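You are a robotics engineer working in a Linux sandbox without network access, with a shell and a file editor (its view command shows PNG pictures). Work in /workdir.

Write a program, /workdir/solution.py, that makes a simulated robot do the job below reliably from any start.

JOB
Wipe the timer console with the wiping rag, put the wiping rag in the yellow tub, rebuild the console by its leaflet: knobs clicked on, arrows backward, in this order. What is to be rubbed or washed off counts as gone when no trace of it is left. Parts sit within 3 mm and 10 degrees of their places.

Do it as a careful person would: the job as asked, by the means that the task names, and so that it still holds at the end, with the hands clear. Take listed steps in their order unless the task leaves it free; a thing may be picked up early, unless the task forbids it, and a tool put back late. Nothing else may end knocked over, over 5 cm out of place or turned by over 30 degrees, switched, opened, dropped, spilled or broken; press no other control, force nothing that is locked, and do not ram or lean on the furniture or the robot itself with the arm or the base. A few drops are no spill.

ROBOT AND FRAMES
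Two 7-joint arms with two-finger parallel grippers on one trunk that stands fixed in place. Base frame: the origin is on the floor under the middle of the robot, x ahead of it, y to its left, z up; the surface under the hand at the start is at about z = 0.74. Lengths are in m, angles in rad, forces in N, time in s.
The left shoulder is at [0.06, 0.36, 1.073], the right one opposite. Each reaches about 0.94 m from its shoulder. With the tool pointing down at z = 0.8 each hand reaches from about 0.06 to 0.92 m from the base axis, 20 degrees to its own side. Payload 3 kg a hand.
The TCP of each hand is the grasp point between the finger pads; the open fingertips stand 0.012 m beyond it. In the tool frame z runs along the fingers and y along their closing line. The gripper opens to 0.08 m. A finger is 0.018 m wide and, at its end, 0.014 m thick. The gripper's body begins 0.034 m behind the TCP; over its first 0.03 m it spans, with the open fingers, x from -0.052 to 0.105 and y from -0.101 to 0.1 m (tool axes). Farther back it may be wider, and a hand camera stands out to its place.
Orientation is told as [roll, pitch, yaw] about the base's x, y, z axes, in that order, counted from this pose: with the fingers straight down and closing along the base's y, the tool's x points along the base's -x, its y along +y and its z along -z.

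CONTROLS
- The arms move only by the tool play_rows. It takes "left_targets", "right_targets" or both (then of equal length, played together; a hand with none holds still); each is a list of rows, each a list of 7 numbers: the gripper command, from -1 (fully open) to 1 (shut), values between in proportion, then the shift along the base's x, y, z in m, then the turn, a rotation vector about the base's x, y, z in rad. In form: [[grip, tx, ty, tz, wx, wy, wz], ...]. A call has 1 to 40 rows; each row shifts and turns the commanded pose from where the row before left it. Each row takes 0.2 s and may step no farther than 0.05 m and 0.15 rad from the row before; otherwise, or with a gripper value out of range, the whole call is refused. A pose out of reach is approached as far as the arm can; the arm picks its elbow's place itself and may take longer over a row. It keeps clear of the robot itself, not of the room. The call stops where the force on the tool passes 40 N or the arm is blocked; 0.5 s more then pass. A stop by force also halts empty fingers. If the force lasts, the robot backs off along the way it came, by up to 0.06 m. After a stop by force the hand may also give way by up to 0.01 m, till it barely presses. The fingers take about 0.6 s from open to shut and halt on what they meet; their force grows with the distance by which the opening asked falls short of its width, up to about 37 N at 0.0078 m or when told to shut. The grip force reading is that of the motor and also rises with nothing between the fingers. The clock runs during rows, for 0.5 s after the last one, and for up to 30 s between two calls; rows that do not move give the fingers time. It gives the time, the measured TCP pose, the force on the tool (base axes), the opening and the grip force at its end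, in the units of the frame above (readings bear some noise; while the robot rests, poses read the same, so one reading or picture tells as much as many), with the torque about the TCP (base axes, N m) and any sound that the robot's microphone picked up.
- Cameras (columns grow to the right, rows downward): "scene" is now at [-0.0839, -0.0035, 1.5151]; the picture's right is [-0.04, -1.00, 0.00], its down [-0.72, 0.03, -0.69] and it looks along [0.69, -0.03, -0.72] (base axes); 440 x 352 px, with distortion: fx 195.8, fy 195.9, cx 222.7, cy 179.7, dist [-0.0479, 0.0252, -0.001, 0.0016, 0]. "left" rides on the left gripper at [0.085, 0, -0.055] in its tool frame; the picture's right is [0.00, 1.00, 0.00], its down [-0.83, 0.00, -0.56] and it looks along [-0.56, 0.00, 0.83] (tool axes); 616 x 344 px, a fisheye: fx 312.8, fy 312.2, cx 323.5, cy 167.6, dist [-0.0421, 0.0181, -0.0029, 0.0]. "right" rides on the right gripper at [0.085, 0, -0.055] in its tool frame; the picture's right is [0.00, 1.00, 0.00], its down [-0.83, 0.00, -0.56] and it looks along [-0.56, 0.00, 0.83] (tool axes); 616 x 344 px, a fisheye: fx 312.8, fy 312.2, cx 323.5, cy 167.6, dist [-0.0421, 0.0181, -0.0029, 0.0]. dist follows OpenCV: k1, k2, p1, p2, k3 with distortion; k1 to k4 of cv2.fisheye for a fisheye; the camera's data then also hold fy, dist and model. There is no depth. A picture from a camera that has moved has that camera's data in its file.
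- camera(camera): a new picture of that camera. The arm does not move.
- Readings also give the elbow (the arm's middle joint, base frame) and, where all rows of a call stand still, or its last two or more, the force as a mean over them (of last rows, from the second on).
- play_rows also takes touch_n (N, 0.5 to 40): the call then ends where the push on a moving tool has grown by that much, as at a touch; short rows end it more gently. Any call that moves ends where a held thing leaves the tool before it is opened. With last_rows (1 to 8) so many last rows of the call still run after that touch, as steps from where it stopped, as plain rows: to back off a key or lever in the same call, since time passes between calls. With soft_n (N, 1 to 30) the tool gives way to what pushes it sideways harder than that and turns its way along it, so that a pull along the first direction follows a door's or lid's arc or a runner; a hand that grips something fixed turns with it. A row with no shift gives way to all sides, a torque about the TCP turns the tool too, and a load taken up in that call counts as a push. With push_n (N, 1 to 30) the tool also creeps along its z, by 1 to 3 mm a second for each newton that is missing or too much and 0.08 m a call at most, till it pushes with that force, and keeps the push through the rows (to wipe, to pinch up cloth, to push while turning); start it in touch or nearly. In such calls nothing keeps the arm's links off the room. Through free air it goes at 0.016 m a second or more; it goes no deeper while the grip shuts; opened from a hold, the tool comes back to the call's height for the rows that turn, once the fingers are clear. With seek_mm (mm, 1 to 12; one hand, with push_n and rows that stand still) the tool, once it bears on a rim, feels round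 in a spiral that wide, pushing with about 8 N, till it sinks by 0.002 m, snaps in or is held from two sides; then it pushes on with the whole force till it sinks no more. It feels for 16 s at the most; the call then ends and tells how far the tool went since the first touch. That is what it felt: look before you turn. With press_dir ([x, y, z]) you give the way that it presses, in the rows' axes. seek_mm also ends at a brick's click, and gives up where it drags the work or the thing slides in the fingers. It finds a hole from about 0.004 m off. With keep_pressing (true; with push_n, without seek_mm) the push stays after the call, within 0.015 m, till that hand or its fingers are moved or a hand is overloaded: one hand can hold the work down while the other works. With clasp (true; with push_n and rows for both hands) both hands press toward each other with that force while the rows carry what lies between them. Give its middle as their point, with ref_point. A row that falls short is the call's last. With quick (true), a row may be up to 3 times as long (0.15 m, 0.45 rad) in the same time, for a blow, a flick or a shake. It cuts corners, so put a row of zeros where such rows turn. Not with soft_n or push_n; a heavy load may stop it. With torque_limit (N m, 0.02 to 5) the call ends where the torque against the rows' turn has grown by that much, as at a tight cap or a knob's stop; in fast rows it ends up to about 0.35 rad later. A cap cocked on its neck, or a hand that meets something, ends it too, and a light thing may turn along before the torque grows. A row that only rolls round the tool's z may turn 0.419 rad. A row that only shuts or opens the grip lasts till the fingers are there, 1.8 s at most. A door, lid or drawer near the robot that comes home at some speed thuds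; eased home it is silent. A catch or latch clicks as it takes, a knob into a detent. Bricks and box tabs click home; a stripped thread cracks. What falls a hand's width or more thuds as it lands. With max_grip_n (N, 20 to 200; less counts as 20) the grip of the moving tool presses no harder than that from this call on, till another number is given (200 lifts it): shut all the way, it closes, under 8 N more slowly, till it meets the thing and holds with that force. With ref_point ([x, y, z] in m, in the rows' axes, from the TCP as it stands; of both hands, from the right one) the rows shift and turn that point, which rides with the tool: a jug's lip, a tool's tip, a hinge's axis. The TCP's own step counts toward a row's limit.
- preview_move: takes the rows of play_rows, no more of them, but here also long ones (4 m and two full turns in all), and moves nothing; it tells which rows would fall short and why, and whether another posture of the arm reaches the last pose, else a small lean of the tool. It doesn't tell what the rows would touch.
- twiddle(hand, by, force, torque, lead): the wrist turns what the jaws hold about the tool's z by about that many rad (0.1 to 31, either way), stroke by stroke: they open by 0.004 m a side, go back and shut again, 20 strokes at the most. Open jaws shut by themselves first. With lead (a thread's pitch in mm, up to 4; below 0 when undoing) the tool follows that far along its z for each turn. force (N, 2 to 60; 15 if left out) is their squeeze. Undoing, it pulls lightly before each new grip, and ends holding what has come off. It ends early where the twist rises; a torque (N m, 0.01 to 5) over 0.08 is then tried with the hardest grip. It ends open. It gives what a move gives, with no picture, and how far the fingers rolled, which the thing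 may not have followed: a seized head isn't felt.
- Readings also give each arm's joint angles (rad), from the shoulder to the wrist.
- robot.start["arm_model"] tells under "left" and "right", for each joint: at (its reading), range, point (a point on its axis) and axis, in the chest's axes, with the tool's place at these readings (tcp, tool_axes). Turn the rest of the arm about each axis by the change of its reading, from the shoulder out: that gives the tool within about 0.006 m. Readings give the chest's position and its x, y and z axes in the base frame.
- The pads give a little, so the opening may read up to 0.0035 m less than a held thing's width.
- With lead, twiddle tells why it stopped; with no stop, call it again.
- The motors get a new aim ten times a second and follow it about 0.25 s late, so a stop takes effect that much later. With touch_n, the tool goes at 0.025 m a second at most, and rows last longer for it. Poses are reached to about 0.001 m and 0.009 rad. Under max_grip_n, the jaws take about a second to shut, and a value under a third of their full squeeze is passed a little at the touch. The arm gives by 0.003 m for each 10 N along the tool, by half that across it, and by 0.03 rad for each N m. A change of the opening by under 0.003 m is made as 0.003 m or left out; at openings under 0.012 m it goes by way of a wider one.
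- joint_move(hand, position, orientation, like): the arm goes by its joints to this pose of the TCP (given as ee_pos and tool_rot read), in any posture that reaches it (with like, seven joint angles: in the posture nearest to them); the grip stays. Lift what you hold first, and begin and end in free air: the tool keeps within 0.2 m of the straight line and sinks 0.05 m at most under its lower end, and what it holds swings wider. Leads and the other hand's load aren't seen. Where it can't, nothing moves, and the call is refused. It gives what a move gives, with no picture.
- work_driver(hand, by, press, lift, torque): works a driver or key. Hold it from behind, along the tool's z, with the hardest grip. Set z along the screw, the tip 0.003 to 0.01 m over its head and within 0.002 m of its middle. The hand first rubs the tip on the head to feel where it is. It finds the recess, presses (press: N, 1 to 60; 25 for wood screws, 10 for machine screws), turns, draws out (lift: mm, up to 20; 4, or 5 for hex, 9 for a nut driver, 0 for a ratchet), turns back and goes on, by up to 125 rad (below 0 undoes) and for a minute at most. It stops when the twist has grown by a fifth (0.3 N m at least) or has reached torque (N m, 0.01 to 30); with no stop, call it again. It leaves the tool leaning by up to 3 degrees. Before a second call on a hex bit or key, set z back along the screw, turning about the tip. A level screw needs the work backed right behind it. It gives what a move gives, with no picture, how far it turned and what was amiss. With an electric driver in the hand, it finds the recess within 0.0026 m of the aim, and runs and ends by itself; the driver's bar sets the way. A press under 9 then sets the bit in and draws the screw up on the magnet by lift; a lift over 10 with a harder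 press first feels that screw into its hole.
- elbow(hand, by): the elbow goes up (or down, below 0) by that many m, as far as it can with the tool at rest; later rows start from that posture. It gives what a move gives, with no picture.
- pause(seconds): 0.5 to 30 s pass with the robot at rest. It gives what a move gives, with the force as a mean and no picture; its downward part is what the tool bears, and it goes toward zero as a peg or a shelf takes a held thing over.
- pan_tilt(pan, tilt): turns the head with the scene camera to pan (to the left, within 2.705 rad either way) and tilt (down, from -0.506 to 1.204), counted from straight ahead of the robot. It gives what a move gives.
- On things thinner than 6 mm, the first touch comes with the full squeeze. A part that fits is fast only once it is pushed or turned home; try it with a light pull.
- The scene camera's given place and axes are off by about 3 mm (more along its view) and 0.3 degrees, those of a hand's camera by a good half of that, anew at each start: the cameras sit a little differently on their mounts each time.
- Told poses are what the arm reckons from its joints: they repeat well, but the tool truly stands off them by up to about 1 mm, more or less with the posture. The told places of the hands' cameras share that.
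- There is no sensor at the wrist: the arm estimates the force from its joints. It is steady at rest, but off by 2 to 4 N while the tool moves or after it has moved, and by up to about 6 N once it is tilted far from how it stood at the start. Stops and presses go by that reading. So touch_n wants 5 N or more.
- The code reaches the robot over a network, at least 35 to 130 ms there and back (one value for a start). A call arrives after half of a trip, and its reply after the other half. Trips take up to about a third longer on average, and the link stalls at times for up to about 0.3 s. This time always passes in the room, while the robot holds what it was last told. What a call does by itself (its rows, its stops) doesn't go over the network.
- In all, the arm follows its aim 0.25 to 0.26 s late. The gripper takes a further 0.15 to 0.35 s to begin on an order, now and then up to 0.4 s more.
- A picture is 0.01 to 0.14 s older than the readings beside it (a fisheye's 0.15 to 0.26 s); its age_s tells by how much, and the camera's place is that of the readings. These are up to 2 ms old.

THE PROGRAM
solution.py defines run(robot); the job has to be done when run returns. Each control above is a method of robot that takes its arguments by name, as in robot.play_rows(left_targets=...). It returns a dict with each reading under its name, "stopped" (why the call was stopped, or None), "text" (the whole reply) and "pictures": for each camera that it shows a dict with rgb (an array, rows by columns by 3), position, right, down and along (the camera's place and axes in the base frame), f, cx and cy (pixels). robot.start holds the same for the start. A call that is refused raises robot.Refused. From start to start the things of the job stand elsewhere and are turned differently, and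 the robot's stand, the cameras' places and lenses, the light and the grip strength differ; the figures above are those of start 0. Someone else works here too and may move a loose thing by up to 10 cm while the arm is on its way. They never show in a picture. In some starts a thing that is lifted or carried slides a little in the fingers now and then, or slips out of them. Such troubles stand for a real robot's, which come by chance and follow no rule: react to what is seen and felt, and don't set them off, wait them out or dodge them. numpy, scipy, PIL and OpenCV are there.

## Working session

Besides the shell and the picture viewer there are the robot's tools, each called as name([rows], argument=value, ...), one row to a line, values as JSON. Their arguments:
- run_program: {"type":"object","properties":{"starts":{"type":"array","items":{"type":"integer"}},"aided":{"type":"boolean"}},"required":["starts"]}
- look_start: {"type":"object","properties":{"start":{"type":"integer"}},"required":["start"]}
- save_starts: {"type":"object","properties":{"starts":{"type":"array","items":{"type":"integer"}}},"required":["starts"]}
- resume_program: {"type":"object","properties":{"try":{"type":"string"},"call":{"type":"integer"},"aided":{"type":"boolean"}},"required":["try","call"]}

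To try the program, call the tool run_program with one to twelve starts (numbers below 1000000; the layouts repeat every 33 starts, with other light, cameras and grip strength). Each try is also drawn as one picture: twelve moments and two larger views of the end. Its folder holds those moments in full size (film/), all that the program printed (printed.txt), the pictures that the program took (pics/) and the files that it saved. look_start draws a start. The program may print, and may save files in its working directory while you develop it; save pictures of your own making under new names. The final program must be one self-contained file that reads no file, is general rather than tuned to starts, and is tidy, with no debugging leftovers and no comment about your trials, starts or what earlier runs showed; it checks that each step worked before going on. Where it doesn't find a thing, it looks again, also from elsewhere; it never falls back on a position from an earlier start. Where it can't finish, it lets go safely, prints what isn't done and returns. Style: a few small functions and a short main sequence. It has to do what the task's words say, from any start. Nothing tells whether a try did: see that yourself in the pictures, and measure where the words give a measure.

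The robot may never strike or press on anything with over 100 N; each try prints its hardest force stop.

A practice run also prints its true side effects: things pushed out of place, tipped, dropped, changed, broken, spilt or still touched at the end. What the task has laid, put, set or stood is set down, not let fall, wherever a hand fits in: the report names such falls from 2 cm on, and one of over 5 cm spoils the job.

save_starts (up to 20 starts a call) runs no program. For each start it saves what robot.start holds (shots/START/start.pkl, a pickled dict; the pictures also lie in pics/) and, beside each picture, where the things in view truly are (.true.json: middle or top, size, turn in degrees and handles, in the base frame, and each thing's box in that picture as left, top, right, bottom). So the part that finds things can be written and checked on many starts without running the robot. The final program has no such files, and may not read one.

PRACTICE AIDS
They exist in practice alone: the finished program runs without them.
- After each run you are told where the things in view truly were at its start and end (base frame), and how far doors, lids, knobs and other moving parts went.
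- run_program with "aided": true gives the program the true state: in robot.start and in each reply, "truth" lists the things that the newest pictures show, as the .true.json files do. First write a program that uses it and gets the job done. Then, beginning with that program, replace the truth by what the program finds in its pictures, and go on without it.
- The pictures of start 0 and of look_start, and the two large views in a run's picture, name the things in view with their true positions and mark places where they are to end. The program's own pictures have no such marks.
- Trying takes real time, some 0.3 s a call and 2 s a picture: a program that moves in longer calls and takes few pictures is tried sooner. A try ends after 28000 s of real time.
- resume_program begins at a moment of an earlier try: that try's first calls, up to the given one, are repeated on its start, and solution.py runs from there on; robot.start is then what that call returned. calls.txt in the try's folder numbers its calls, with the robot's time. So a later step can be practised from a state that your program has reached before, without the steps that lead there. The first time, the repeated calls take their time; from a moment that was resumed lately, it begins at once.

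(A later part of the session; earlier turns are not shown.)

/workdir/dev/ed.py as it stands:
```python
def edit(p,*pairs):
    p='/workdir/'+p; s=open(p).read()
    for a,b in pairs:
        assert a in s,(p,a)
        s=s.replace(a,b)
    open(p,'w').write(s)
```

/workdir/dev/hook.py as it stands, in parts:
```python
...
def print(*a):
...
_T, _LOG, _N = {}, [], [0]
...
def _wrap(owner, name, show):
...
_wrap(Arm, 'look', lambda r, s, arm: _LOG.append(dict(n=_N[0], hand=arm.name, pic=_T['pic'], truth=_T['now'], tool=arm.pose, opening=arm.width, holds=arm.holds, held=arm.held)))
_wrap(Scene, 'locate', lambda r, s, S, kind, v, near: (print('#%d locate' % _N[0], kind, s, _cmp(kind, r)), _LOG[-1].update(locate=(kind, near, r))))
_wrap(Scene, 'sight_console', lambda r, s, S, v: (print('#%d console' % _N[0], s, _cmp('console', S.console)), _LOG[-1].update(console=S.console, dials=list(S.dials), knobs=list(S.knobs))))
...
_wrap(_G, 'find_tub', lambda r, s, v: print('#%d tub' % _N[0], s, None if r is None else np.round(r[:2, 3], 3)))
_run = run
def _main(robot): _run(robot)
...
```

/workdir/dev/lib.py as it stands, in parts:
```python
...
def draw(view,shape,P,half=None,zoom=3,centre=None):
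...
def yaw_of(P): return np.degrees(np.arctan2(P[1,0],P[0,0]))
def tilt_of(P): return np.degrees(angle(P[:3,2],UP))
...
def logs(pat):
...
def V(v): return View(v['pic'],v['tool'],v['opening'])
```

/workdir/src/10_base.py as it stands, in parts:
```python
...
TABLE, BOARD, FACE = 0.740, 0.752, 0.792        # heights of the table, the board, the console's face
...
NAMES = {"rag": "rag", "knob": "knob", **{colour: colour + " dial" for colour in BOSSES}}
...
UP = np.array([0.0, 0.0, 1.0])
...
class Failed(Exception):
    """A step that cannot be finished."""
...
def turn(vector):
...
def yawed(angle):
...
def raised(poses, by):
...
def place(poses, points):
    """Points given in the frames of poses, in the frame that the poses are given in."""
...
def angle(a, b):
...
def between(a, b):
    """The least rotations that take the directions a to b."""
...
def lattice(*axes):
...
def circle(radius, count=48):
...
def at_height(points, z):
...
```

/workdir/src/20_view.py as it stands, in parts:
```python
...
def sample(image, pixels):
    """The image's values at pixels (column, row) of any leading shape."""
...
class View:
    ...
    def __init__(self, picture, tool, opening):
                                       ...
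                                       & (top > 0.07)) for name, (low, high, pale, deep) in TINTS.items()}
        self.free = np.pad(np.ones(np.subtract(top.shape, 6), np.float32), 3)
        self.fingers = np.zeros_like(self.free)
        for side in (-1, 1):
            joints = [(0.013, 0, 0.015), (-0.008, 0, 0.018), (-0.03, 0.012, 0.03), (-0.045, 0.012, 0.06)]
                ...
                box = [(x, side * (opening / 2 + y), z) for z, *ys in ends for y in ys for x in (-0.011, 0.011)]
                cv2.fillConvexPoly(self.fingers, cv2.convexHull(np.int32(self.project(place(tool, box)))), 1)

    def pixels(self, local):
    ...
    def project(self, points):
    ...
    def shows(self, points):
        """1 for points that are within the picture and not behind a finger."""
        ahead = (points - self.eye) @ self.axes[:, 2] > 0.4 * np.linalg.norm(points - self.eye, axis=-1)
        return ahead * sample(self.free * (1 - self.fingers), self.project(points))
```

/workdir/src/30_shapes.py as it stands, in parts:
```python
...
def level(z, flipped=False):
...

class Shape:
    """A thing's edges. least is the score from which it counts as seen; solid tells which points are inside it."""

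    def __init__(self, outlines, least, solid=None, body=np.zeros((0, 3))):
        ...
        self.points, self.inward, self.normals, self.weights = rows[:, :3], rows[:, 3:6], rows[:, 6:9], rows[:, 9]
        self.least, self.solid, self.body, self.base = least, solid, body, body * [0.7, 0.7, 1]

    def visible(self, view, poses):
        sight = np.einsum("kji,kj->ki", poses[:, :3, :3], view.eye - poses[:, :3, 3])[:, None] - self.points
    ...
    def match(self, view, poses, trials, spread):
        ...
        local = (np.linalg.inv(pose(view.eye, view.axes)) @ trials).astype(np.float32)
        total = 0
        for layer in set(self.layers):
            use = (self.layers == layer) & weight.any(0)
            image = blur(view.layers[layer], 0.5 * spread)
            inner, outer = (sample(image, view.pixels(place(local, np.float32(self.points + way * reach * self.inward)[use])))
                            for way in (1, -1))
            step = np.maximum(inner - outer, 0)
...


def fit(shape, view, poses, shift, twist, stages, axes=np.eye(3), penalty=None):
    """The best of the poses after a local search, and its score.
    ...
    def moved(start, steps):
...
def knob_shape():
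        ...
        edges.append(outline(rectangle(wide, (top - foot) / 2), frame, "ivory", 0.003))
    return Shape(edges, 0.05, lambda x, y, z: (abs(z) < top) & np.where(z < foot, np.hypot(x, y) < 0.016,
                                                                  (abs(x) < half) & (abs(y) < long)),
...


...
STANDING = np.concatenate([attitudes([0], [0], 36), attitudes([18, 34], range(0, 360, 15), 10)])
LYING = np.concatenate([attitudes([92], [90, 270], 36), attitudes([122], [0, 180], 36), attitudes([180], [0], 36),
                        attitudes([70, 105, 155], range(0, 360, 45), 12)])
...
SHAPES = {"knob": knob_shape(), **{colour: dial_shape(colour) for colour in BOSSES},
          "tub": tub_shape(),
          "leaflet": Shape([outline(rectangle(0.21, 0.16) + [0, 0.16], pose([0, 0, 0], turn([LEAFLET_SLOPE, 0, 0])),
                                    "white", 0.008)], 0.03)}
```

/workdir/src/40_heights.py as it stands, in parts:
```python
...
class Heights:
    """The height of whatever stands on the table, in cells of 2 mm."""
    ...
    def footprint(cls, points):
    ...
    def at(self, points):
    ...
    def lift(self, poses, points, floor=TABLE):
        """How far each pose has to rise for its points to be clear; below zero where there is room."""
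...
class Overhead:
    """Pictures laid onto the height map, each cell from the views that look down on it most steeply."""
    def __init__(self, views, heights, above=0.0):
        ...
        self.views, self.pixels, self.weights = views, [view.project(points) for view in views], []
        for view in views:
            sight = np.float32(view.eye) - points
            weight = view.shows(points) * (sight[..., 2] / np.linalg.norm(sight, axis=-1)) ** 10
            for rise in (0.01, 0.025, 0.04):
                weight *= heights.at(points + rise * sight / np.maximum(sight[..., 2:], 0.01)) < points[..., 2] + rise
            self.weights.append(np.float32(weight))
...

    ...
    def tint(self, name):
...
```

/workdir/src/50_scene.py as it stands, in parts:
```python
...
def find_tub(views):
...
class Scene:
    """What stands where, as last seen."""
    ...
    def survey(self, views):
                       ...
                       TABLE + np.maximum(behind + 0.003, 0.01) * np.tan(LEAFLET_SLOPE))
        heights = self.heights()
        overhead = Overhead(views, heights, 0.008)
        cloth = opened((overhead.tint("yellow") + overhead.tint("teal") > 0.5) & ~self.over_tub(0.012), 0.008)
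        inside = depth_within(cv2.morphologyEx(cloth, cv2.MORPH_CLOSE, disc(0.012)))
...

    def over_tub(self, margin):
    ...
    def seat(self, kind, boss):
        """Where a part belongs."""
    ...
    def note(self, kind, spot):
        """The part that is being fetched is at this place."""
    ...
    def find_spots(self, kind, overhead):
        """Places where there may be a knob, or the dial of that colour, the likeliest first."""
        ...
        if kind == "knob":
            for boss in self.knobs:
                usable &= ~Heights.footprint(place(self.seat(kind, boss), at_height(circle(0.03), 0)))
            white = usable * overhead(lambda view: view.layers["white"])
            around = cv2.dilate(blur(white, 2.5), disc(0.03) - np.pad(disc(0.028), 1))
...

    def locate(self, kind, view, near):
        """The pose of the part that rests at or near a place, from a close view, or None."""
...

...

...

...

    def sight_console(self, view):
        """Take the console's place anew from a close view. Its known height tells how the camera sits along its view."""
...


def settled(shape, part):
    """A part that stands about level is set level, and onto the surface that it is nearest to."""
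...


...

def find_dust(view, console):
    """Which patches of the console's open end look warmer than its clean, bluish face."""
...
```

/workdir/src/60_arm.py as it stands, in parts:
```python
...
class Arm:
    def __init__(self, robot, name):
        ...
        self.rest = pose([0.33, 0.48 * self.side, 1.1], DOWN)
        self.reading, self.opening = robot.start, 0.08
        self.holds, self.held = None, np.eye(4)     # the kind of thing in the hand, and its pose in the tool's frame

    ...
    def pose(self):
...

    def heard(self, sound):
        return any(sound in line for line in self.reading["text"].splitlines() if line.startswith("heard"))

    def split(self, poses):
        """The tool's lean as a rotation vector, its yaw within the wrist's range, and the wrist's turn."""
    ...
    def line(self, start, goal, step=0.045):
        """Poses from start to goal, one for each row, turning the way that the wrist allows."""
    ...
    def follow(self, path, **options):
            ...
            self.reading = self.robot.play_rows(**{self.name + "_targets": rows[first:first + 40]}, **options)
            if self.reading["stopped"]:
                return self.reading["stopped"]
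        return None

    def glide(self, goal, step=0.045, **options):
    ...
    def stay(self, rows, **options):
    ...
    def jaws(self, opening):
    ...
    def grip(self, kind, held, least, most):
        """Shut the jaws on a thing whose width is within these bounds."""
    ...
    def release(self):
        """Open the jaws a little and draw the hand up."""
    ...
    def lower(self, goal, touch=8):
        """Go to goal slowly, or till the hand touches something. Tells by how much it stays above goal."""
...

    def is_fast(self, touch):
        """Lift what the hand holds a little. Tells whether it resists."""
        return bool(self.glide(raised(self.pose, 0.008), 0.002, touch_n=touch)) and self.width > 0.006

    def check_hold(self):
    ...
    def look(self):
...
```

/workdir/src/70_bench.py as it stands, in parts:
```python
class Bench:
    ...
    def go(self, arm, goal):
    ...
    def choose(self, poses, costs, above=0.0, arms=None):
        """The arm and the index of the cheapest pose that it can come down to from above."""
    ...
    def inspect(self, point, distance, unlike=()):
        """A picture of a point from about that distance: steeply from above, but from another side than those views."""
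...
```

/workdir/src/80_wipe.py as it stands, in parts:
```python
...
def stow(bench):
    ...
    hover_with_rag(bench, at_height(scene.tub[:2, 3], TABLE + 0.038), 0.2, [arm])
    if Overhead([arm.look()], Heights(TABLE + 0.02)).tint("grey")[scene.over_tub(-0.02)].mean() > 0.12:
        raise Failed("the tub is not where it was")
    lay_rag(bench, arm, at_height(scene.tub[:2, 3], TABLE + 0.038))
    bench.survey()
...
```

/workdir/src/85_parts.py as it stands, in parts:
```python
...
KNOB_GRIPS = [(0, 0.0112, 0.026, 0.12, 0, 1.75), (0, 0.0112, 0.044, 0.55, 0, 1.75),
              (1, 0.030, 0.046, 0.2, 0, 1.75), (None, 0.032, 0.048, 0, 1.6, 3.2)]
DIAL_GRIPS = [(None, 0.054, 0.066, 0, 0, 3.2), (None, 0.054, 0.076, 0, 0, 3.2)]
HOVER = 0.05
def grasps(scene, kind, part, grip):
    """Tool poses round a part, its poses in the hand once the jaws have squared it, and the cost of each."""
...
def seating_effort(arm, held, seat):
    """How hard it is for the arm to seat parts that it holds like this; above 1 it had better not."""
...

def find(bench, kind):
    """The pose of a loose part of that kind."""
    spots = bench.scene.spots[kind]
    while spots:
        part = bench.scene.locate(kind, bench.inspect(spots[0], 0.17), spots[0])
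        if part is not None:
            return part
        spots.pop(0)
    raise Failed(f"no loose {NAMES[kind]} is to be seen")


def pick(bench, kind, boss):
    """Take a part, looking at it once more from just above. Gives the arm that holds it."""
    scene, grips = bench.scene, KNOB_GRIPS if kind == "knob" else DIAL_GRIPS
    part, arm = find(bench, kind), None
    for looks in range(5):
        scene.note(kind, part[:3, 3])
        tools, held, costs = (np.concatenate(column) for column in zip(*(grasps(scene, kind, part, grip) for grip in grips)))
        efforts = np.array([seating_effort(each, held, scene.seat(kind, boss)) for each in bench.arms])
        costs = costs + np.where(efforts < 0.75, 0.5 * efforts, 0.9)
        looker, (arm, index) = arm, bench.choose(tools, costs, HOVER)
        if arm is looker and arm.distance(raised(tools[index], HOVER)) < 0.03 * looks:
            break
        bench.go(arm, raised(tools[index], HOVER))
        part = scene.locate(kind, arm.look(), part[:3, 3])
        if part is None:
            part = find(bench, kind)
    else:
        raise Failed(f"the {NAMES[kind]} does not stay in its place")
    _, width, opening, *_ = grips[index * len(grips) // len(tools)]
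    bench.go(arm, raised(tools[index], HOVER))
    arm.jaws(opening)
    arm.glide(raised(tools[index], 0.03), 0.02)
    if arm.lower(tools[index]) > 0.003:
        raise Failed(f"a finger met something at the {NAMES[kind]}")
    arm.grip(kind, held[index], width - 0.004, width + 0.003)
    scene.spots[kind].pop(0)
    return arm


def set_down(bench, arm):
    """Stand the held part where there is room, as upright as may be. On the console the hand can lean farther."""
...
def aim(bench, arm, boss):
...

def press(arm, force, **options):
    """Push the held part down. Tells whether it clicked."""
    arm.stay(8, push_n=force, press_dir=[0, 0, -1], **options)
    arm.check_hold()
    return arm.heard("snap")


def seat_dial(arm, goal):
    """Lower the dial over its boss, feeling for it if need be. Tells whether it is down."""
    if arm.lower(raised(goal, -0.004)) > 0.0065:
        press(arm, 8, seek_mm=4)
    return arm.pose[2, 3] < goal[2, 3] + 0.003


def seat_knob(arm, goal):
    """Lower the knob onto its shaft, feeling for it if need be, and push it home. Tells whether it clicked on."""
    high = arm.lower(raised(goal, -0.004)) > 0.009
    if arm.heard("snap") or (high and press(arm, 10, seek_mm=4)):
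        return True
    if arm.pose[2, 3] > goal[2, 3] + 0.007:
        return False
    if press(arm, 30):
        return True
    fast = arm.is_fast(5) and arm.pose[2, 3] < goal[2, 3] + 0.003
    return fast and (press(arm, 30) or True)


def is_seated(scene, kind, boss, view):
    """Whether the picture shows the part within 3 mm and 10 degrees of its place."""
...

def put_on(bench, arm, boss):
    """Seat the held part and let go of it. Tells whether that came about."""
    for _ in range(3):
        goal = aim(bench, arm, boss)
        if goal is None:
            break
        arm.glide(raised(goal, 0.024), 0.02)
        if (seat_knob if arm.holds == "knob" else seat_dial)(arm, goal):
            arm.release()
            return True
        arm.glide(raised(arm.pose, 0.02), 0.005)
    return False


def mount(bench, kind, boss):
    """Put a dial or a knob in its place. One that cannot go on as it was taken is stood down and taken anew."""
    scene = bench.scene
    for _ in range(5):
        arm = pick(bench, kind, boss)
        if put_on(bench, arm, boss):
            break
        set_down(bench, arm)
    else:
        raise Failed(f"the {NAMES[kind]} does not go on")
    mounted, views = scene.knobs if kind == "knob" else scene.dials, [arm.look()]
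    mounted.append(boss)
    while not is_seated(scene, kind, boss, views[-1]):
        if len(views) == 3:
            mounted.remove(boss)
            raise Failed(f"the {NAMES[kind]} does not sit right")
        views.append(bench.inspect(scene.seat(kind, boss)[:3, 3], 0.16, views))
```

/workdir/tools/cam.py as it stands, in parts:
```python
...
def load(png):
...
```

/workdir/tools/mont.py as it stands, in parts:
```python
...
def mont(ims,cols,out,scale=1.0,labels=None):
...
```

```bash
cd /workdir && for r in 014_start44 015_start33 015_start62 015_start65 015_start50; do echo == $r; awk '/in_hand knob/{p=1} /seated knob/{p=0} /SET DOWN/{p=0} p&&(/touch_n|push_n|aim/){print}' runs/$r/log.txt | sed 's/stops so far.*//; s/the right tool went since the first touch//; s/it sank and bears again, or is held from two sides/SANK/' | cut -c1-190; done
```

```text
== 014_start44
== 015_start33
#103 aim red [0.5989, -0.4266, 0.8235] yaw 180 pitch 0 roll 0
 #105 t152 r {'touch_n': 8} [0.5994, -0.4271, 0.8316] F [-1.1, 0.4, -0.6] w 0.0118 TOUCH
 #106 t156 r {'push_n': 10, 'seek_mm': 4} [0.5965, -0.425, 0.8235] F [-2.0, 1.0, -0.2] w 0.0118 SANK : [-0.0026, 0.0018, -0.0084]
 #107 t159 r {'push_n': 30} [0.5972, -0.4255, 0.8198] F [-12.4, 1.7, 28.3] w 0.0118  heard: snap
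#157 aim green [0.5951, -0.3402, 0.8214] yaw 0 pitch -0 roll 0
 #159 t248 r {'touch_n': 8} [0.595, -0.3403, 0.8297] F [-2.0, 0.0, -1.0] w 0.0118 TOUCH
 #160 t254 r {'push_n': 10, 'seek_mm': 4} [0.5947, -0.3415, 0.8228] F [-1.5, 0.7, 0.0] w 0.0118 SANK : [-0.0013, -0.0013, 0.0002]
 #161 t257 r {'push_n': 30} [0.5959, -0.3413, 0.8198] F [-10.2, -0.9, 29.7] w 0.0118  heard: snap
#392 aim blue [0.5986, -0.2567, 0.8229] yaw 180 pitch 0 roll -0
 #394 t699 r {'touch_n': 8} [0.5987, -0.257, 0.8308] F [-2.1, 0.7, 0.5] w 0.0118 TOUCH
 #395 t703 r {'push_n': 10, 'seek_mm': 4} [0.596, -0.2559, 0.8226] F [-2.5, 0.4, -0.2] w 0.0118 SANK : [-0.0026, 0.001, -0.0084]
 #396 t705 r {'push_n': 30} [0.5975, -0.2561, 0.8196] F [-11.0, -2.6, 29.8] w 0.0118  heard: snap
== 015_start62
#145 aim red [0.6495, -0.3234, 0.8264] yaw -180 pitch -1 roll 0
 #147 t221 r {'touch_n': 8} [0.6499, -0.3237, 0.8338] F [1.5, 0.0, 0.5] w 0.011 TOUCH
 #148 t226 r {'push_n': 10, 'seek_mm': 4} [0.6469, -0.3232, 0.8257] F [-2.2, -0.2, 1.7] w 0.011 SANK : [-0.0033, 0.0006, -0.0083]
 #149 t228 r {'push_n': 30} [0.647, -0.3237, 0.8244] F [-14.0, -1.3, 29.3] w 0.011  heard: snap
#167 aim green [0.6459, -0.2361, 0.8269] yaw -90 pitch 10 roll 0
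 #169 t259 r {'touch_n': 8} [0.6462, -0.236, 0.8344] F [0.0, -0.2, -1.0] w 0.0302 TOUCH
 #170 t263 r {'push_n': 10, 'seek_mm': 4} [0.6459, -0.2398, 0.8258] F [-1.3, 1.9, 3.8] w 0.0302 SANK : [-0.0001, -0.0037, -0.0085]
 #171 t265 r {'push_n': 30} [0.6468, -0.2395, 0.8244] F [-10.4, 0.9, 30.6] w 0.0302  heard: snap
#225 aim blue [0.6467, -0.1533, 0.8266] yaw -180 pitch -0 roll -0
 #227 t347 r {'touch_n': 8} [0.646, -0.1539, 0.8332] F [-0.2, 1.7, 0.5] w 0.011 TOUCH
 #228 t364 r {'push_n': 10, 'seek_mm': 4} [0.6403, -0.1576, 0.8259] F [2.5, -1.6, 5.8] w 0.011  : [-0.0058, -0.004, -0.0001]
 #229 t366 r {'push_n': 30} [0.6406, -0.1576, 0.8246] F [-6.6, -6.5, 31.8] w 0.011  heard: snap
== 015_start65
#94 aim red [0.5964, -0.3238, 0.821] yaw 0 pitch -0 roll -0
 #96 t147 r {'touch_n': 8} [0.5967, -0.3232, 0.8227] F [-0.4, 0.0, 0.5] w 0.0116 TOUCH
 #97 t150 r {'push_n': 30} [0.5972, -0.3235, 0.8209] F [-9.8, -1.8, 30.1] w 0.0116  heard: snap
#114 aim green [0.5948, -0.2378, 0.8214] yaw 0 pitch 0 roll -0
 #116 t174 r {'touch_n': 8} [0.5958, -0.2378, 0.8226] F [-1.0, 0.3, 2.6] w 0.0116 TOUCH
 #117 t176 r {'push_n': 30} [0.596, -0.2381, 0.8209] F [-10.4, -3.1, 29.7] w 0.0116  heard: snap
#247 aim blue [0.5972, -0.1529, 0.8213] yaw 0 pitch -0 roll 0
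 #249 t372 r {'touch_n': 8} [0.5977, -0.1535, 0.8309] F [-0.9, 1.9, -0.2] w 0.0116 TOUCH
 #250 t378 r {'push_n': 10, 'seek_mm': 4} [0.597, -0.1553, 0.8233] F [-2.4, 1.2, 1.3] w 0.0116 SANK : [-0.0013, -0.0026, 0.0002]
 #251 t380 r {'push_n': 30} [0.5973, -0.1548, 0.8215] F [-10.0, -1.7, 29.8] w 0.0116  heard: snap
== 015_start50
#95 aim red [0.4703, -0.0679, 0.823] yaw -158 pitch -0 roll 0
 #97 t155 r {'touch_n': 8} [0.4699, -0.068, 0.8266] F [1.4, -0.3, 0.7] w 0.0115 TOUCH 
 #98 t157 r {'push_n': 30} [0.4714, -0.0671, 0.8249] F [-2.8, -4.4, 30.2] w 0.0115  
 #99 t158 r {'touch_n': 5} [0.4707, -0.068, 0.8252] F [0.3, -0.4, 2.3] w 0.0115 TOUCH 
 #100 t160 r {'push_n': 30} [0.4709, -0.0678, 0.8251] F [-5.2, -6.1, 28.9] w 0.0115  
#136 aim red [0.4645, -0.0705, 0.822] yaw 23 pitch -0 roll 0
 #138 t218 r {'touch_n': 8} [0.4636, -0.0697, 0.8196] F [-2.2, -0.2, 3.2] w 0.0115  
 #139 t221 r {'push_n': 30} [0.464, -0.069, 0.8162] F [-7.9, -5.9, 28.9] w 0.0115  heard: snap 
#174 aim green [0.5006, -0.1483, 0.8213] yaw -157 pitch -0 roll -0
 #176 t276 r {'touch_n': 8} [0.5009, -0.1487, 0.8309] F [0.6, -1.1, -1.5] w 0.0115 TOUCH 
 #177 t294 r {'push_n': 10, 'seek_mm': 4} [0.5057, -0.149, 0.8226] F [-1.6, 3.2, 6.0] w 0.0115  : [0.0049, -0.0003, 0.0] 
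 #178 t296 r {'push_n': 30} [0.5058, -0.1486, 0.8214] F [-9.4, 0.6, 30.0] w 0.0115  heard: snap 
#195 aim blue [0.5362, -0.2287, 0.8211] yaw 21 pitch -6 roll 0
 #197 t326 r {'touch_n': 8} [0.5371, -0.2281, 0.8217] F [1.9, -1.2, 1.2] w 0.0115 TOUCH 
 #198 t328 r {'push_n': 30} [0.5378, -0.228, 0.8201] F [-4.0, -2.8, 31.0] w 0.0115  heard: snap awk: fatal: cannot open file `runs/014_start44/log.txt' for reading: No such file or directory
```

```bash
cd /workdir/dev && python3 - <<'E'
from lib import *
ims=[];lab=[]
for L in logs('01[34]_*'):
    for v in L:
        if v['holds']=='rag' or 'dust' in v:
            w=V(v); SCORES.clear(); T=find_tub([w]); print(v['run'],v['n'],SCORES,None if T is None else T[:2,3],[t['centre'] for t in v['truth'] if 'tub' in t['name']]); ims.append(draw(w,[],[],None,1)); lab.append(f"{v['run']} #{v['n']}")
print(len(ims)); ims and mont(ims,3,'/workdir/v/p.png',0.8,lab)
E
ls ../runs/014_start44 ../runs/014_start44/pics | head -40
```

```text
../runs/014_start44:
calls.txt
film
film.png
log.pkl
pics
printed.txt
solution.py

../runs/014_start44/pics:
000_left.json
000_left.png
000_right.json
000_right.png
000_scene.json
000_scene.png
003_left.json
003_left.png
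006_left.json
006_left.png
009_right.json
009_right.png
012_right.json
012_right.png
014_right.json
014_right.png
019_left.json
019_left.png
039_right.json
039_right.png
044_left.json
044_left.png
055_left.json
055_left.png
058_left.json
058_left.png
061_right.json
061_right.png
064_right.json
064_right.pngTraceback (most recent call last):
  File "<stdin>", line 6, in <module>
KeyError: 'centre'
```

```bash
cd /workdir/dev && python3 - <<'E'
from lib import *
ims=[];lab=[]
for L in logs('01[34]_*'):
    for v in L:
        if v['holds']=='rag' or 14<=v['n']<=44:
            w=V(v); SCORES.clear(); T=find_tub([w]); print(v['run'],v['n'],SCORES,None if T is None else T[:2,3],[t for t in v['truth'] if 'tub' in t['name']]); ims.append(draw(w,[],[],None,1)); lab.append(f"{v['run']} #{v['n']}")
print(len(ims)); ims and mont(ims,3,'/workdir/v/p.png',0.8,lab)
E
```

```text
013.44 16 [0.107] None [{'name': 'rag tub', 'top': [0.592, 0.155, 0.744], 'size': [0.164, 0.174], 'yaw': -90.0}, {'name': 'yellow tub', 'centre': [0.592, 0.155, 0.767], 'size': [0.17, 0.18, 0.055], 'yaw': -90.0, 'tilt': 0, 'foot_top_z': [0.74, 0.795]}]
013.44 30 [0.132] [0.59048048 0.1552901 ] [{'name': 'rag tub', 'top': [0.592, 0.155, 0.744], 'size': [0.164, 0.174], 'yaw': -90.0}, {'name': 'yellow tub', 'centre': [0.592, 0.155, 0.767], 'size': [0.17, 0.18, 0.055], 'yaw': -90.0, 'tilt': 0, 'foot_top_z': [0.74, 0.795]}]
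013.44 35 [0.19] [0.59276435 0.15414896] [{'name': 'rag tub', 'top': [0.592, 0.155, 0.744], 'size': [0.164, 0.174], 'yaw': -90.0}, {'name': 'yellow tub', 'centre': [0.592, 0.155, 0.767], 'size': [0.17, 0.18, 0.055], 'yaw': -90.0, 'tilt': 0, 'foot_top_z': [0.74, 0.795]}]
014.44 16 [0.098] None [{'name': 'rag tub', 'top': [0.592, 0.155, 0.744], 'size': [0.164, 0.174], 'yaw': -90.0}, {'name': 'yellow tub', 'centre': [0.592, 0.155, 0.767], 'size': [0.17, 0.18, 0.055], 'yaw': -90.0, 'tilt': 0, 'foot_top_z': [0.74, 0.795]}]
014.44 30 [0.136] [0.59077097 0.15515755] [{'name': 'rag tub', 'top': [0.592, 0.155, 0.744], 'size': [0.164, 0.174], 'yaw': -90.0}, {'name': 'yellow tub', 'centre': [0.592, 0.155, 0.767], 'size': [0.17, 0.18, 0.055], 'yaw': -90.0, 'tilt': 0, 'foot_top_z': [0.74, 0.795]}]
014.44 34 [0.06] None [{'name': 'rag tub', 'top': [0.592, 0.155, 0.744], 'size': [0.164, 0.174], 'yaw': -90.0}, {'name': 'yellow tub', 'centre': [0.592, 0.155, 0.767], 'size': [0.17, 0.18, 0.055], 'yaw': -90.0, 'tilt': 0, 'foot_top_z': [0.74, 0.795]}]
014.44 43 [0.176] [0.58908242 0.15158485] [{'name': 'rag tub', 'top': [0.592, 0.155, 0.744], 'size': [0.164, 0.174], 'yaw': -90.0}, {'name': 'yellow tub', 'centre': [0.592, 0.155, 0.767], 'size': [0.17, 0.18, 0.055], 'yaw': -90.0, 'tilt': 0, 'foot_top_z': [0.74, 0.795]}]
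7
```

View /workdir/v/p.png

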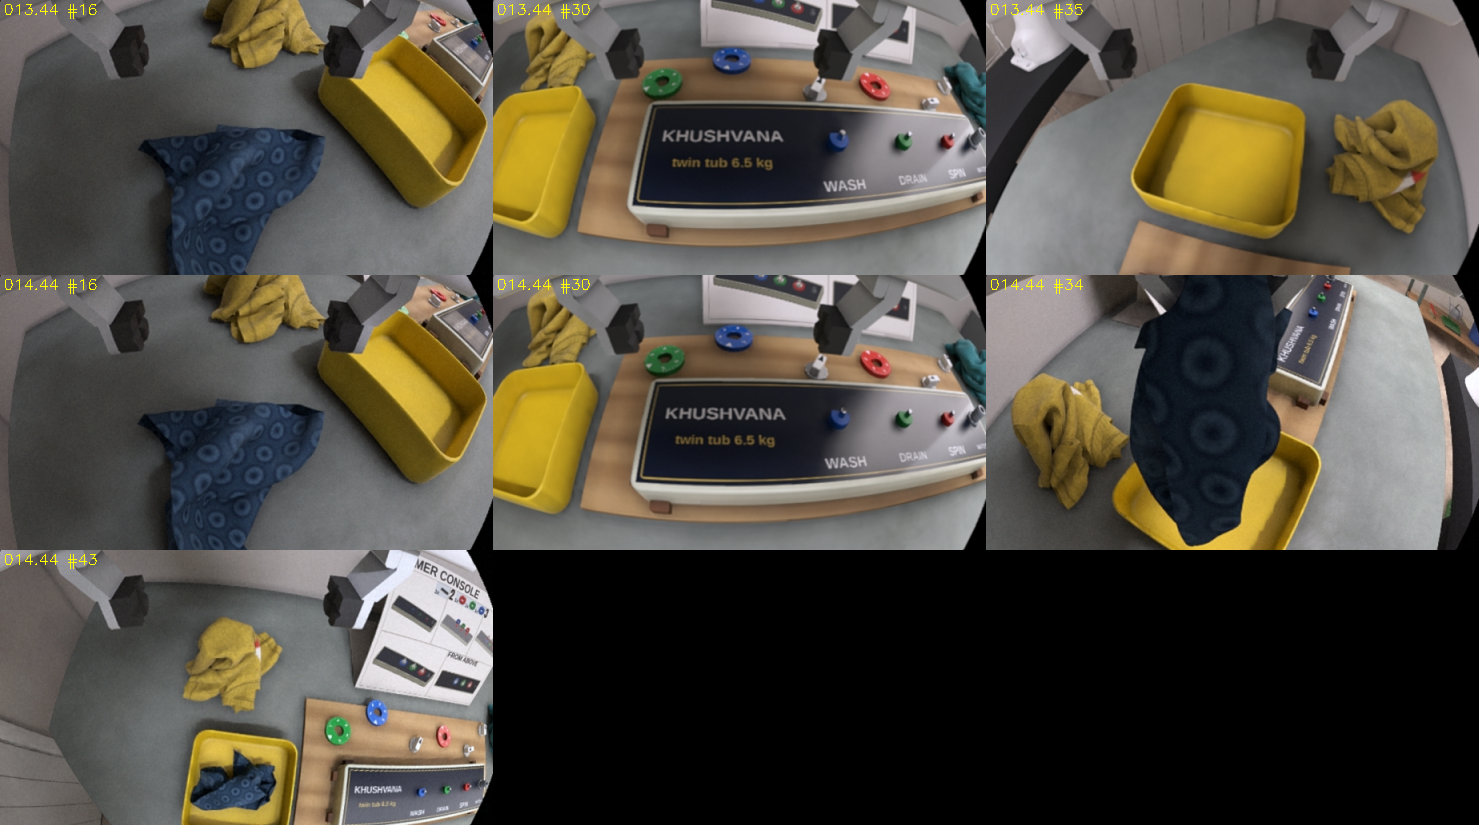

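```bash
cd /workdir && python3 - <<'E'
import sys,re; sys.path.insert(0,'dev')
from ed import edit
def between_(path,a,b,new):
    s=open(path).read(); i=s.index(a); j=s.index(b,i) if b else len(s)
    open(path,'w').write(s[:i]+new+s[j:])
edit('src/20_view.py',
('''        self.fingers = np.zeros_like(self.free)
''',''),
('''                cv2.fillConvexPoly(self.fingers, cv2.convexHull(np.int32(self.project(place(tool, box)))), 1)
''','''                self.hide(place(tool, box))

    def hide(self, points):
        """Leave out the part of the picture that these points span."""
        cv2.fillConvexPoly(self.free, cv2.convexHull(np.int32(self.project(points))), 0)
'''),
('''within the picture and not behind a finger."""''','''within the picture and not hidden."""'''),
('self.free * (1 - self.fingers)','self.free'))
edit('src/30_shapes.py',
('''        self.least, self.solid, self.body, self.base = least, solid, body, body * [0.7, 0.7, 1]
''','''        self.least, self.solid, self.body, self.base = least, solid, body, body * [0.7, 0.7, 1]
        self.looks = ROUNDED if solid else 1
'''),
('''class Shape:''','''ROUNDED = 0.982     # the parts' rounded edges make them look this much smaller


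class Shape:'''),
('''np.float32(self.points + way * reach * self.inward)[use])))
                            for way in (1, -1))''','''np.float32(edge + way * reach * self.inward)[use])))
                            for way in (1, -1))'''),
('''        total = 0
        for layer''','''        total, edge = 0, self.points * (ROUNDED if self.solid else 1)
        for layer'''),
('''        self.looks = ROUNDED if solid else 1
''',''),
('Shape(edges, 0.05, lambda','Shape(edges, 0.045, lambda'))
between_('src/50_scene.py','    def locate(','    def sight_console','''    def hide_knobs(self, view):
        """Keep the knobs that are on from passing for loose ones."""
        for boss in self.knobs:
            body = place(self.seat("knob", boss), 1.3 * SHAPES["knob"].body)
            if view.shows(body).any():
                view.hide(body)

    def locate(self, kind, view, near, before=None):
        """The pose of the part that rests at or near a place, from a close view, or None. before is its last pose."""
        shape, heights = SHAPES[kind], self.heights()

        def unsupported(trials):
            gap = np.maximum(heights.lift(trials, shape.base), TABLE - place(trials, shape.body)[..., 2].min(-1))
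            return 2 * np.maximum(abs(gap) - 0.002, 0)

        self.hide_knobs(view)
        spots = sorted(self.find_spots(kind, Overhead([view], heights, 0.008)), key=lambda spot: np.linalg.norm(spot - near))
        if not spots or np.linalg.norm((spots[0] - near)[:2]) > 0.008:
            spots.insert(1, near)
        best, most = None, shape.least
        if before is not None:
            found, score = fit(shape, view, before, 0.002, 0.04, ((3, 1, 5), (2, 1, 5), (1.2, 1, 12)), penalty=unsupported)
            best, most = (found, score + 0.012) if score > most else (best, most)
        for spot, (axes, kept) in itertools.product(spots[:3], ((STANDING, 30), (LYING, 100))):
            seeds = raised(pose(spot, axes), heights.lift(pose(spot, axes), shape.base))
            found, score = fit(shape, view, seeds, 0.003, 0.1, ((5, kept, 3), (3, kept // 3, 5), (2, kept // 10, 6), (1.2, 2, 14)),
                               penalty=unsupported)
            if score > most and (kind != "knob" or is_pale(view, place(found, 0.7 * shape.points))):
                best, most = found, score
            if most > shape.least + 0.065:
                break
        return None if best is None else settled(best, shape, heights, view.eye)

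    def sight_tub(self, view):
        """Follow the tub, should it have been moved."""
        shifts = at_height(lattice(*[np.linspace(-0.1, 0.1, 15)] * 2), 0)
        found, score = fit(SHAPES["tub"], view, pose(self.tub[:3, 3] + shifts, self.tub[:3, :3]), (0.006, 0.006, 0), (0, 0, 0.06),
                           ((7, 30, 4), (4, 6, 5), (2.5, 1, 10)),
                           penalty=lambda trials: 0.015 * (np.linalg.norm((trials - self.tub)[..., :3, 3], axis=-1) > 0.012))
        self.tub = found if score > 0.025 else self.tub

''')
between_('src/50_scene.py','def settled(','def find_dust','''def is_pale(view, points):
    """Tells a knob from white lettering, which has dark gaps."""
    return np.percentile(sample(view.layers["white"], view.project(points)), 25) > 0.4


def settled(part, shape, heights, eye):
    """The part moved along the line of sight till it rests on what is under it; if it is about level, it is set level."""
    if angle(part[:3, 2], UP) < 0.15:
        part = pose(part[:3, 3], between(part[:3, 2], UP) @ part[:3, :3])
    body, sight = place(part, shape.body), part[:3, 3] - eye
    gap = min(heights.at(body) - body[:, 2].min(), key=abs)
    return pose(part[:3, 3] + (abs(gap) < 0.007) * gap * sight / sight[2], part[:3, :3])


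def in_hand(kind, view, held):
    """The pose of the held part in the tool's frame. It is as given, unless it has slid in the fingers."""
    expected, is_dial = view.tool @ held, kind != "knob"

    def unlikely(trials):
        turned = np.arccos(np.minimum(abs((np.linalg.inv(expected) @ trials)[..., [0, 2], [0, 2]]), 1)).sum(-1)
        shifted = np.linalg.norm((trials - expected)[..., :3, 3] @ view.tool[:3, [0, 2]], axis=-1)
        return 0.03 * turned + (0.5 if is_dial else 2) * np.minimum(shifted, 0.004)

    slips = lattice((-0.004, 0, 0.004), [0], (-0.003, 0, 0.003, 0.006), (-0.16, 0, 0.16) if is_dial else [0], (-0.16, 0, 0.16), [0])
    spins = yawed(np.array((-0.12, 0, 0.12) if is_dial else (0, np.pi)))
    seeds = view.tool @ pose(held[:3, 3] + slips[:, :3], turn(slips[:, 3:]) @ held[:3, :3] @ spins[:, None])
    found, score = fit(SHAPES[kind], view, seeds, 0.002, 0.04 if is_dial else (0, 0.04, 0),
                       ((7, 16, 4), (4, 6, 5), (2.5, 3, 6), (2, 1, 12)), view.tool[:3, :3], unlikely)
    return np.linalg.inv(view.tool) @ found if score > -0.02 else held


''')
edit('src/50_scene.py',
('''            for boss in self.knobs:
                usable &= ~Heights.footprint(place(self.seat(kind, boss), at_height(circle(0.03), 0)))
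''',''),
('''        heights = self.heights()
        overhead = Overhead(views, heights, 0.008)
''','''        for view in views:
            self.hide_knobs(view)
        heights = self.heights()
        overhead = Overhead(views, heights, 0.008)
'''))
edit('src/80_wipe.py',('''    if Overhead([arm.look()], Heights(TABLE + 0.02)).tint("grey")[scene.over_tub(-0.02)].mean() > 0.12:
        raise Failed("the tub is not where it was")
''','''    scene.sight_tub(arm.look())
'''))
between_('src/85_parts.py','def find(bench','def set_down','''def find(bench, kind):
    """The pose of a loose part of that kind."""
    spots = bench.scene.spots[kind]
    while spots:
        part = bench.scene.locate(kind, bench.inspect(spots[0], 0.17), spots[0])
        if part is not None:
            return part
        spots.pop(0)
    raise Failed(f"no loose {NAMES[kind]} is to be seen")


def hover_over(bench, kind, part, seat):
    """Bring a hand over the part, turned for the best grasp. Gives the arm, the grasp, the part's pose in it, the grip."""
    grips = KNOB_GRIPS if kind == "knob" else DIAL_GRIPS
    bench.scene.note(kind, part[:3, 3])
    tools, held, costs = (np.concatenate(column) for column in zip(*(grasps(bench.scene, kind, part, grip) for grip in grips)))
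    efforts = np.array([seating_effort(arm, held, seat) for arm in bench.arms])
    arm, index = bench.choose(tools, costs + np.where(efforts < 0.75, 0.5 * efforts, 0.9), HOVER)
    bench.go(arm, raised(tools[index], HOVER))
    return arm, tools[index], held[index], grips[index * len(grips) // len(tools)]


def pick(bench, kind, seat):
    """Take a part, once a look from just above shows it where it was. Gives the arm that holds it."""
    part = find(bench, kind)
    for _ in range(5):
        before, arm = part, hover_over(bench, kind, part, seat)[0]
        part = bench.scene.locate(kind, arm.look(), before[:3, 3], before)
        if part is None:
            part = find(bench, kind)
        if np.linalg.norm((part - before)[:3, 3]) < 0.007:
            break
    else:
        raise Failed(f"the {NAMES[kind]} does not stay in its place")
    arm, tool, held, (_, width, opening, *_) = hover_over(bench, kind, part, seat)
    arm.jaws(opening)
    arm.glide(raised(tool, 0.03), 0.02)
    if arm.lower(tool) > 0.003:
        raise Failed(f"a finger met something at the {NAMES[kind]}")
    arm.grip(kind, held, width - 0.004, width + 0.003)
    bench.scene.spots[kind].pop(0)
    return arm


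''')
between_('src/85_parts.py','def press(','def is_seated','''def press(arm, force, **options):
    """Push the held part down."""
    arm.stay(8, push_n=force, press_dir=[0, 0, -1], **options)
    arm.check_hold()


def push_on(arm, goal):
    """Lower the held part onto its boss or shaft, feeling for it if need be, and push a knob home. Tells whether it is on."""
    snaps = arm.snaps
    arm.glide(raised(goal, 0.022), 0.02)
    arm.lower(raised(goal, -0.004), 7)
    for least, options in ((0.003, {}), (0.006, {"seek_mm": 4})):
        if arm.pose[2, 3] > goal[2, 3] + least and arm.snaps == snaps:
            press(arm, 9, **options)
    is_down = arm.pose[2, 3] < goal[2, 3] + 0.0045
    if arm.holds != "knob":
        return is_down
    if is_down and arm.snaps == snaps:
        press(arm, 30)
        if arm.snaps == snaps and arm.is_fast():
            press(arm, 30)
            return True
    return arm.snaps > snaps


''')
between_('src/85_parts.py','def put_on(',None,'''def put_on(bench, arm, boss):
    """Seat the held part and let go of it. Tells whether that came about."""
    for _ in range(3):
        goal = aim(bench, arm, boss)
        if goal is None:
            break
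        if push_on(arm, goal):
            arm.release()
            return True
        arm.glide(raised(arm.pose, 0.02), 0.005)
    return False


def mount(bench, kind, boss):
    """Put a dial or a knob in its place. One that cannot go on as it was taken is stood down and taken anew."""
    scene = bench.scene
    scene.spots[kind].sort(key=lambda spot: np.linalg.norm((spot - scene.seat(kind, boss)[:3, 3])[:2]) > 0.03)
    for _ in range(5):
        arm = pick(bench, kind, scene.seat(kind, boss))
        if put_on(bench, arm, boss):
            break
        set_down(bench, arm)
    else:
        raise Failed(f"the {NAMES[kind]} does not go on")
    mounted, views = scene.knobs if kind == "knob" else scene.dials, [arm.look()]
    mounted.append(boss)
    while not is_seated(scene, kind, boss, views[-1]):
        if len(views) == 3:
            mounted.remove(boss)
            raise Failed(f"the {NAMES[kind]} does not sit right")
        views.append(bench.inspect(scene.seat(kind, boss)[:3, 3], 0.16, views))
''')
edit('src/60_arm.py',
('''    def heard(self, sound):
        return any(sound in line for line in self.reading["text"].splitlines() if line.startswith("heard"))

''',''),
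('''        self.reading, self.opening = robot.start, 0.08
''','''        self.reading, self.opening, self.snaps = robot.start, 0.08, 0
'''),
('''            if self.reading["stopped"]:
''','''            self.snaps += sum(line.startswith("heard") and "snap" in line for line in self.reading["text"].splitlines())
            if self.reading["stopped"]:
'''),
('''    def is_fast(self, touch):
        """Lift what the hand holds a little. Tells whether it resists."""
        return bool(self.glide(raised(self.pose, 0.008), 0.002, touch_n=touch)) and self.width > 0.006
''','''    def is_fast(self):
        """Ease off, then lift what the hand holds a little. Tells whether it resists."""
        self.stay(4)
        start = self.pose
        stopped = self.glide(raised(start, 0.008), 0.002, touch_n=5)
        return bool(stopped) and self.pose[2, 3] < start[2, 3] + 0.004
'''))
edit('dev/hook.py',("lambda r, s, S, kind, v, near: (print","lambda r, s, S, kind, v, near, before=None: (print"),("locate=(kind, near, r))","locate=(kind, near, r), before=before, scene=(S.console, list(S.dials), list(S.knobs)))"),
("_run = run","_wrap(Scene, 'sight_tub', lambda r, s, S, v: print('#%d sight_tub' % _N[0], s, np.round(S.tub[:2, 3], 3), [t['centre'] for t in _T['now'] if t['name'] == 'yellow tub']))\n_run = run"))
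E
cd dev && cat > b5.py <<'E'
from lib import *
cases=pickle.load(open('kc.pkl','rb'))
def scene_of(c):
    S=Scene(); S.console,S.tub,S.dials,S.knobs=c['console'],c['tub'],c['dials'],c['knobs']; S.fixed.z=np.float32(c['fixed']); S.clothes.z=np.float32(c['clothes']); return S
_p=is_pale; PAL=[]
def is_pale(view,points): PAL.append(round(float(np.percentile(sample(view.layers["white"], view.project(points)), 25)),2)); return _p(view,points)
part=int(sys.argv[1]); prev=None; E={}
for i,c in enumerate(cases):
    v=c['v']; near=v['locate'][1]
    if (v['run']=='015.33')!=part or v['run']=='015.33' and 260<v['n']<330: continue
    w=V(v); SCORES.clear(); PAL.clear(); t0=time.time()
    hover=w.tool[2,3]<0.83 and prev is not None and np.linalg.norm(prev[:3,3]-near)<0.012
    P=scene_of(c).locate('knob',w,near,prev if hover else None); dt=time.time()-t0
    A=[t for t in v['truth'] if t['name']=='timer knob' and 'centre' in t]
    T=[t for t in A if np.linalg.norm(t['centre']-near)<0.03 and t['centre'][2]<0.81]
    if P is None:
        if T or PAL: print(v['run'],v['n'],'MISSED' if T else 'rejected',SCORES,PAL)
        continue
    t=min(A,key=lambda t:np.linalg.norm(t['centre']-P[:3,3])); e=(P[:3,3]-t['centre'])*1000; prev=P
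    dy=(yaw_of(P)-t['yaw']+180)%360-180
    if t['tilt']>60: dy=(dy+90)%180-90
    E.setdefault('lying' if t['tilt']>60 else 'other',[]).append([*e,tilt_of(P)-t['tilt'],dy,max(SCORES)*100,PAL[-1] if PAL else 1,dt])
    if np.linalg.norm(e)>3.5 or abs(tilt_of(P)-t['tilt'])>8 or abs(dy)>10: print(v['run'],v['n'],'hover' if hover else '',np.round(e,1),'tilt %.0f/%s yaw %.0f'%(tilt_of(P),t['tilt'],dy),SCORES,PAL)
np.set_printoptions(suppress=True,linewidth=150)
for k,e in E.items(): e=np.array(e); print(k,len(e),'med',np.round(np.median(e,0),1),'min',np.round(e.min(0),2))
E
(python3 b5.py 0 > /tmp/o1 2>&1 & python3 b5.py 1 > /tmp/o2 2>&1; wait; cat /tmp/o1 /tmp/o2)
```

```text
015.62 178  [-3.2  0.7  2.1] tilt 79/92 yaw -1 [0.068, 0.077, 0.056, 0.08, -0.011, -0.0] []
015.65 147 hover [-2.8  3.   0.1] tilt 90/90 yaw -3 [0.075, 0.005, 0.015, 0.028, 0.074, -0.01, -0.005] []
015.65 150  [ 2.3 -0.3  0.1] tilt 99/90 yaw -5 [0.042, 0.046, 0.045, 0.053] []
015.65 153  [-47.7  20.7  -1.6] tilt 107/0 yaw 59 [0.075, 0.096, 0.074, 0.091, 0.042, 0.041] []
015.65 156  [-41.7  28.6  -2. ] tilt 81/0 yaw -76 [0.061, 0.07, 0.049, 0.051, 0.064, 0.057] []
015.65 160  [-53.4   8.2  -0.2] tilt 65/0 yaw 62 [0.073, 0.076] []
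015.65 163  [-48.9   4.2  -1. ] tilt 73/0 yaw 64 [0.099, 0.116] []
015.65 166  [-52.9  -2.4  -0.3] tilt 65/0 yaw -61 [-0.008, -0.009, 0.051, 0.054, 0.025, 0.031] []
015.65 189 hover [-3.2  2.6  0.3] tilt 89/90 yaw -3 [0.08, 0.004, 0.011, 0.031, 0.081, -0.012, -0.004] []
other 37 med [ 0.7  0.3 -0.   0.  -0.  15.1  1.   0.4] min [-53.43  -2.39  -2.66  -4.   -76.35   5.4    1.     0.32]
lying 15 med [-0.2  0.9  0.1 -0.4 -0.1  9.2  1.   3.4] min [ -3.22  -1.07  -0.   -13.46  -4.89   5.3    1.     0.37]
015.33 74  [ -2.2 -17.6   5.1] tilt 89/0 yaw -41 [0.099, 0.071, 0.018, 0.014, 0.053, 0.1] []
015.33 137 hover [-3.4  3.   3.2] tilt 105/122 yaw -21 [0.048, 0.043, 0.06, 0.007, 0.015] []
015.33 168  [-47.9   1.3  -0.9] tilt 64/0 yaw 66 [0.086, 0.097, 0.015, 0.008, 0.026, 0.034] []
015.33 171  [ -3.9 134.9  -4.3] tilt 18/0 yaw 80 [0.066, 0.059, 0.117, 0.13, -0.008, -0.006] []
015.33 174  [  3.2 145.6  -1.7] tilt 113/0 yaw -6 [0.033, 0.05] []
015.33 177  [ 8.9 -5.9  8. ] tilt 41/122 yaw 57 [0.106, 0.108, 0.058, 0.059, 0.03, 0.039] []
015.33 187  [ 3.4 -2.6  8.5] tilt 63/122 yaw -16 [0.063, 0.068, -0.01, -0.004, -0.004, 0.009] []
015.33 196 hover [-1.   0.6  1.7] tilt 114/122 yaw -7 [0.065, 0.052, 0.065, 0.046, 0.066, 0.008, 0.016] []
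015.33 339  [436.9 363.1   6.7] tilt 81/122 yaw -6 [0.024, 0.016, -0.013, -0.007, 0.036, 0.052] []
015.33 365 hover [0.1 1.4 1.3] tilt 122/122 yaw 10 [0.065, 0.05, 0.072, -0.003, -0.0, 0.004, 0.013] []
other 12 med [-0.1 -0.9  0.1  0.  -0.5 15.2  1.   0.4] min [-47.92 -17.56  -4.29   0.   -41.45   5.     1.     0.29]
lying 28 med [ 0.1  0.7  0.6 -0.8  1.4  7.7  1.   2.6] min [ -3.41  -5.88  -0.05 -80.68 -21.02   5.2    1.     0.37]
```

```bash
cd /workdir/dev && sed -i 's/^part=int/import lib; lib.is_pale=is_pale; IM=[];LB=[]\npart=int/' b5.py && python3 - <<'E'
s=open('b5.py').read()
s=s.replace("SCORES,PAL)\nnp.set","SCORES,PAL); IM.append(draw(w,[SHAPES['knob']],[P],60,3)); LB.append(f\"{v['run']} {v['n']}\")\npickle.dump((IM,LB),open(f'/tmp/im{part}.pkl','wb'))\nnp.set")
s=s.replace("    w=V(v); SCORES","    if len(sys.argv)>2 and str(v['n']) not in sys.argv[2:]: continue\n    w=V(v); SCORES")
open('b5.py','w').write(s)
E
cat > b5m.py <<'E'
from lib import *
a,b=[pickle.load(open(f'/tmp/im{i}.pkl','rb')) for i in (0,1)]
mont((a[0]+b[0])[:15],5,'/workdir/v/p.png',0.85,(a[1]+b[1])[:15])
E
(python3 b5.py 0 178 153 156 160 163 166 > /tmp/o1 2>&1 & python3 b5.py 1 74 168 171 174 177 187 339 > /tmp/o2 2>&1; wait; cat /tmp/o1 /tmp/o2); python3 b5m.py
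```

```text
015.62 178  [-3.2  0.8  2.1] tilt 79/92 yaw -1 [0.068, 0.077, 0.054, 0.08, -0.011, 0.001] [0.83, 1.03, 1.0]
015.65 153  [-47.5  20.6  -1.9] tilt 106/0 yaw 60 [0.075, 0.099, 0.078, 0.09, 0.042, 0.042] [0.6, 0.72]
015.65 156  [-41.8  28.4  -2.1] tilt 81/0 yaw -77 [0.059, 0.068, 0.047, 0.051, 0.053, 0.049] [0.61, 0.66]
015.65 160  [-53.1   8.1  -1. ] tilt 73/0 yaw 63 [0.073, 0.081] [0.6, 0.52]
015.65 163  [-48.9   4.5  -0.9] tilt 72/0 yaw -116 [0.103, 0.12] [0.5, 0.5]
015.65 166  [-54.6  -5.4  -0.6] tilt 43/0 yaw -89 [-0.008, -0.01, 0.05, 0.064, 0.023, 0.031] [0.55, 0.6]
other 8 med [-44.6   3.2  -0.7  57.5  -0.4  11.    0.7   1.3] min [ -54.57   -5.4    -2.08    0.   -116.44    6.4     0.5     0.37]
lying 1 med [ -3.2   0.8   2.1 -13.4  -0.6   8.    1.    3.9] min [ -3.21   0.75   2.09 -13.43  -0.56   8.     1.     3.89]
015.33 74  [ -2.2 -17.6   5.1] tilt 89/0 yaw -41 [0.099, 0.071, 0.018, 0.014, 0.053, 0.1] [0.95, 0.6]
015.33 168  [-48.3  -2.9  -0.5] tilt 63/0 yaw 57 [0.084, 0.096, 0.008, 0.011, 0.026, 0.032] [0.64, 0.63]
015.33 171  [ -3.8 135.1  -5. ] tilt 15/0 yaw 81 [0.066, 0.059, 0.114, 0.122, -0.013, -0.005] [0.58, 0.18, 0.04]
015.33 174  [  2.6 142.3  -3. ] tilt 103/0 yaw -32 [0.033, 0.05] [0.56]
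015.33 177  [ 8.6 -4.   8. ] tilt 126/122 yaw -76 [0.103, 0.104, 0.044, 0.056, 0.022, 0.039] [1.12, 1.12]
015.33 187  [ 2.9 -0.4  8.6] tilt 57/122 yaw -30 [0.063, 0.064, 0.044, -0.004, -0.005, 0.009] [0.99, 0.98]
015.33 339  [437.7 363.3   6.8] tilt 81/122 yaw -13 [0.029, 0.027, -0.013, -0.012, 0.037, 0.059] [1.1]
other 4 med [-3.  66.1 -1.8 76.  12.3  9.8  0.6  4. ] min [-48.25 -17.56  -4.97  15.3  -41.45   5.     0.04   1.31]
lying 3 med [  8.6  -0.4   8.  -41.3 -29.7   6.4   1.1   3.3] min [  2.86  -4.05   6.79 -65.13 -76.48   5.9    0.98   3.24]
```

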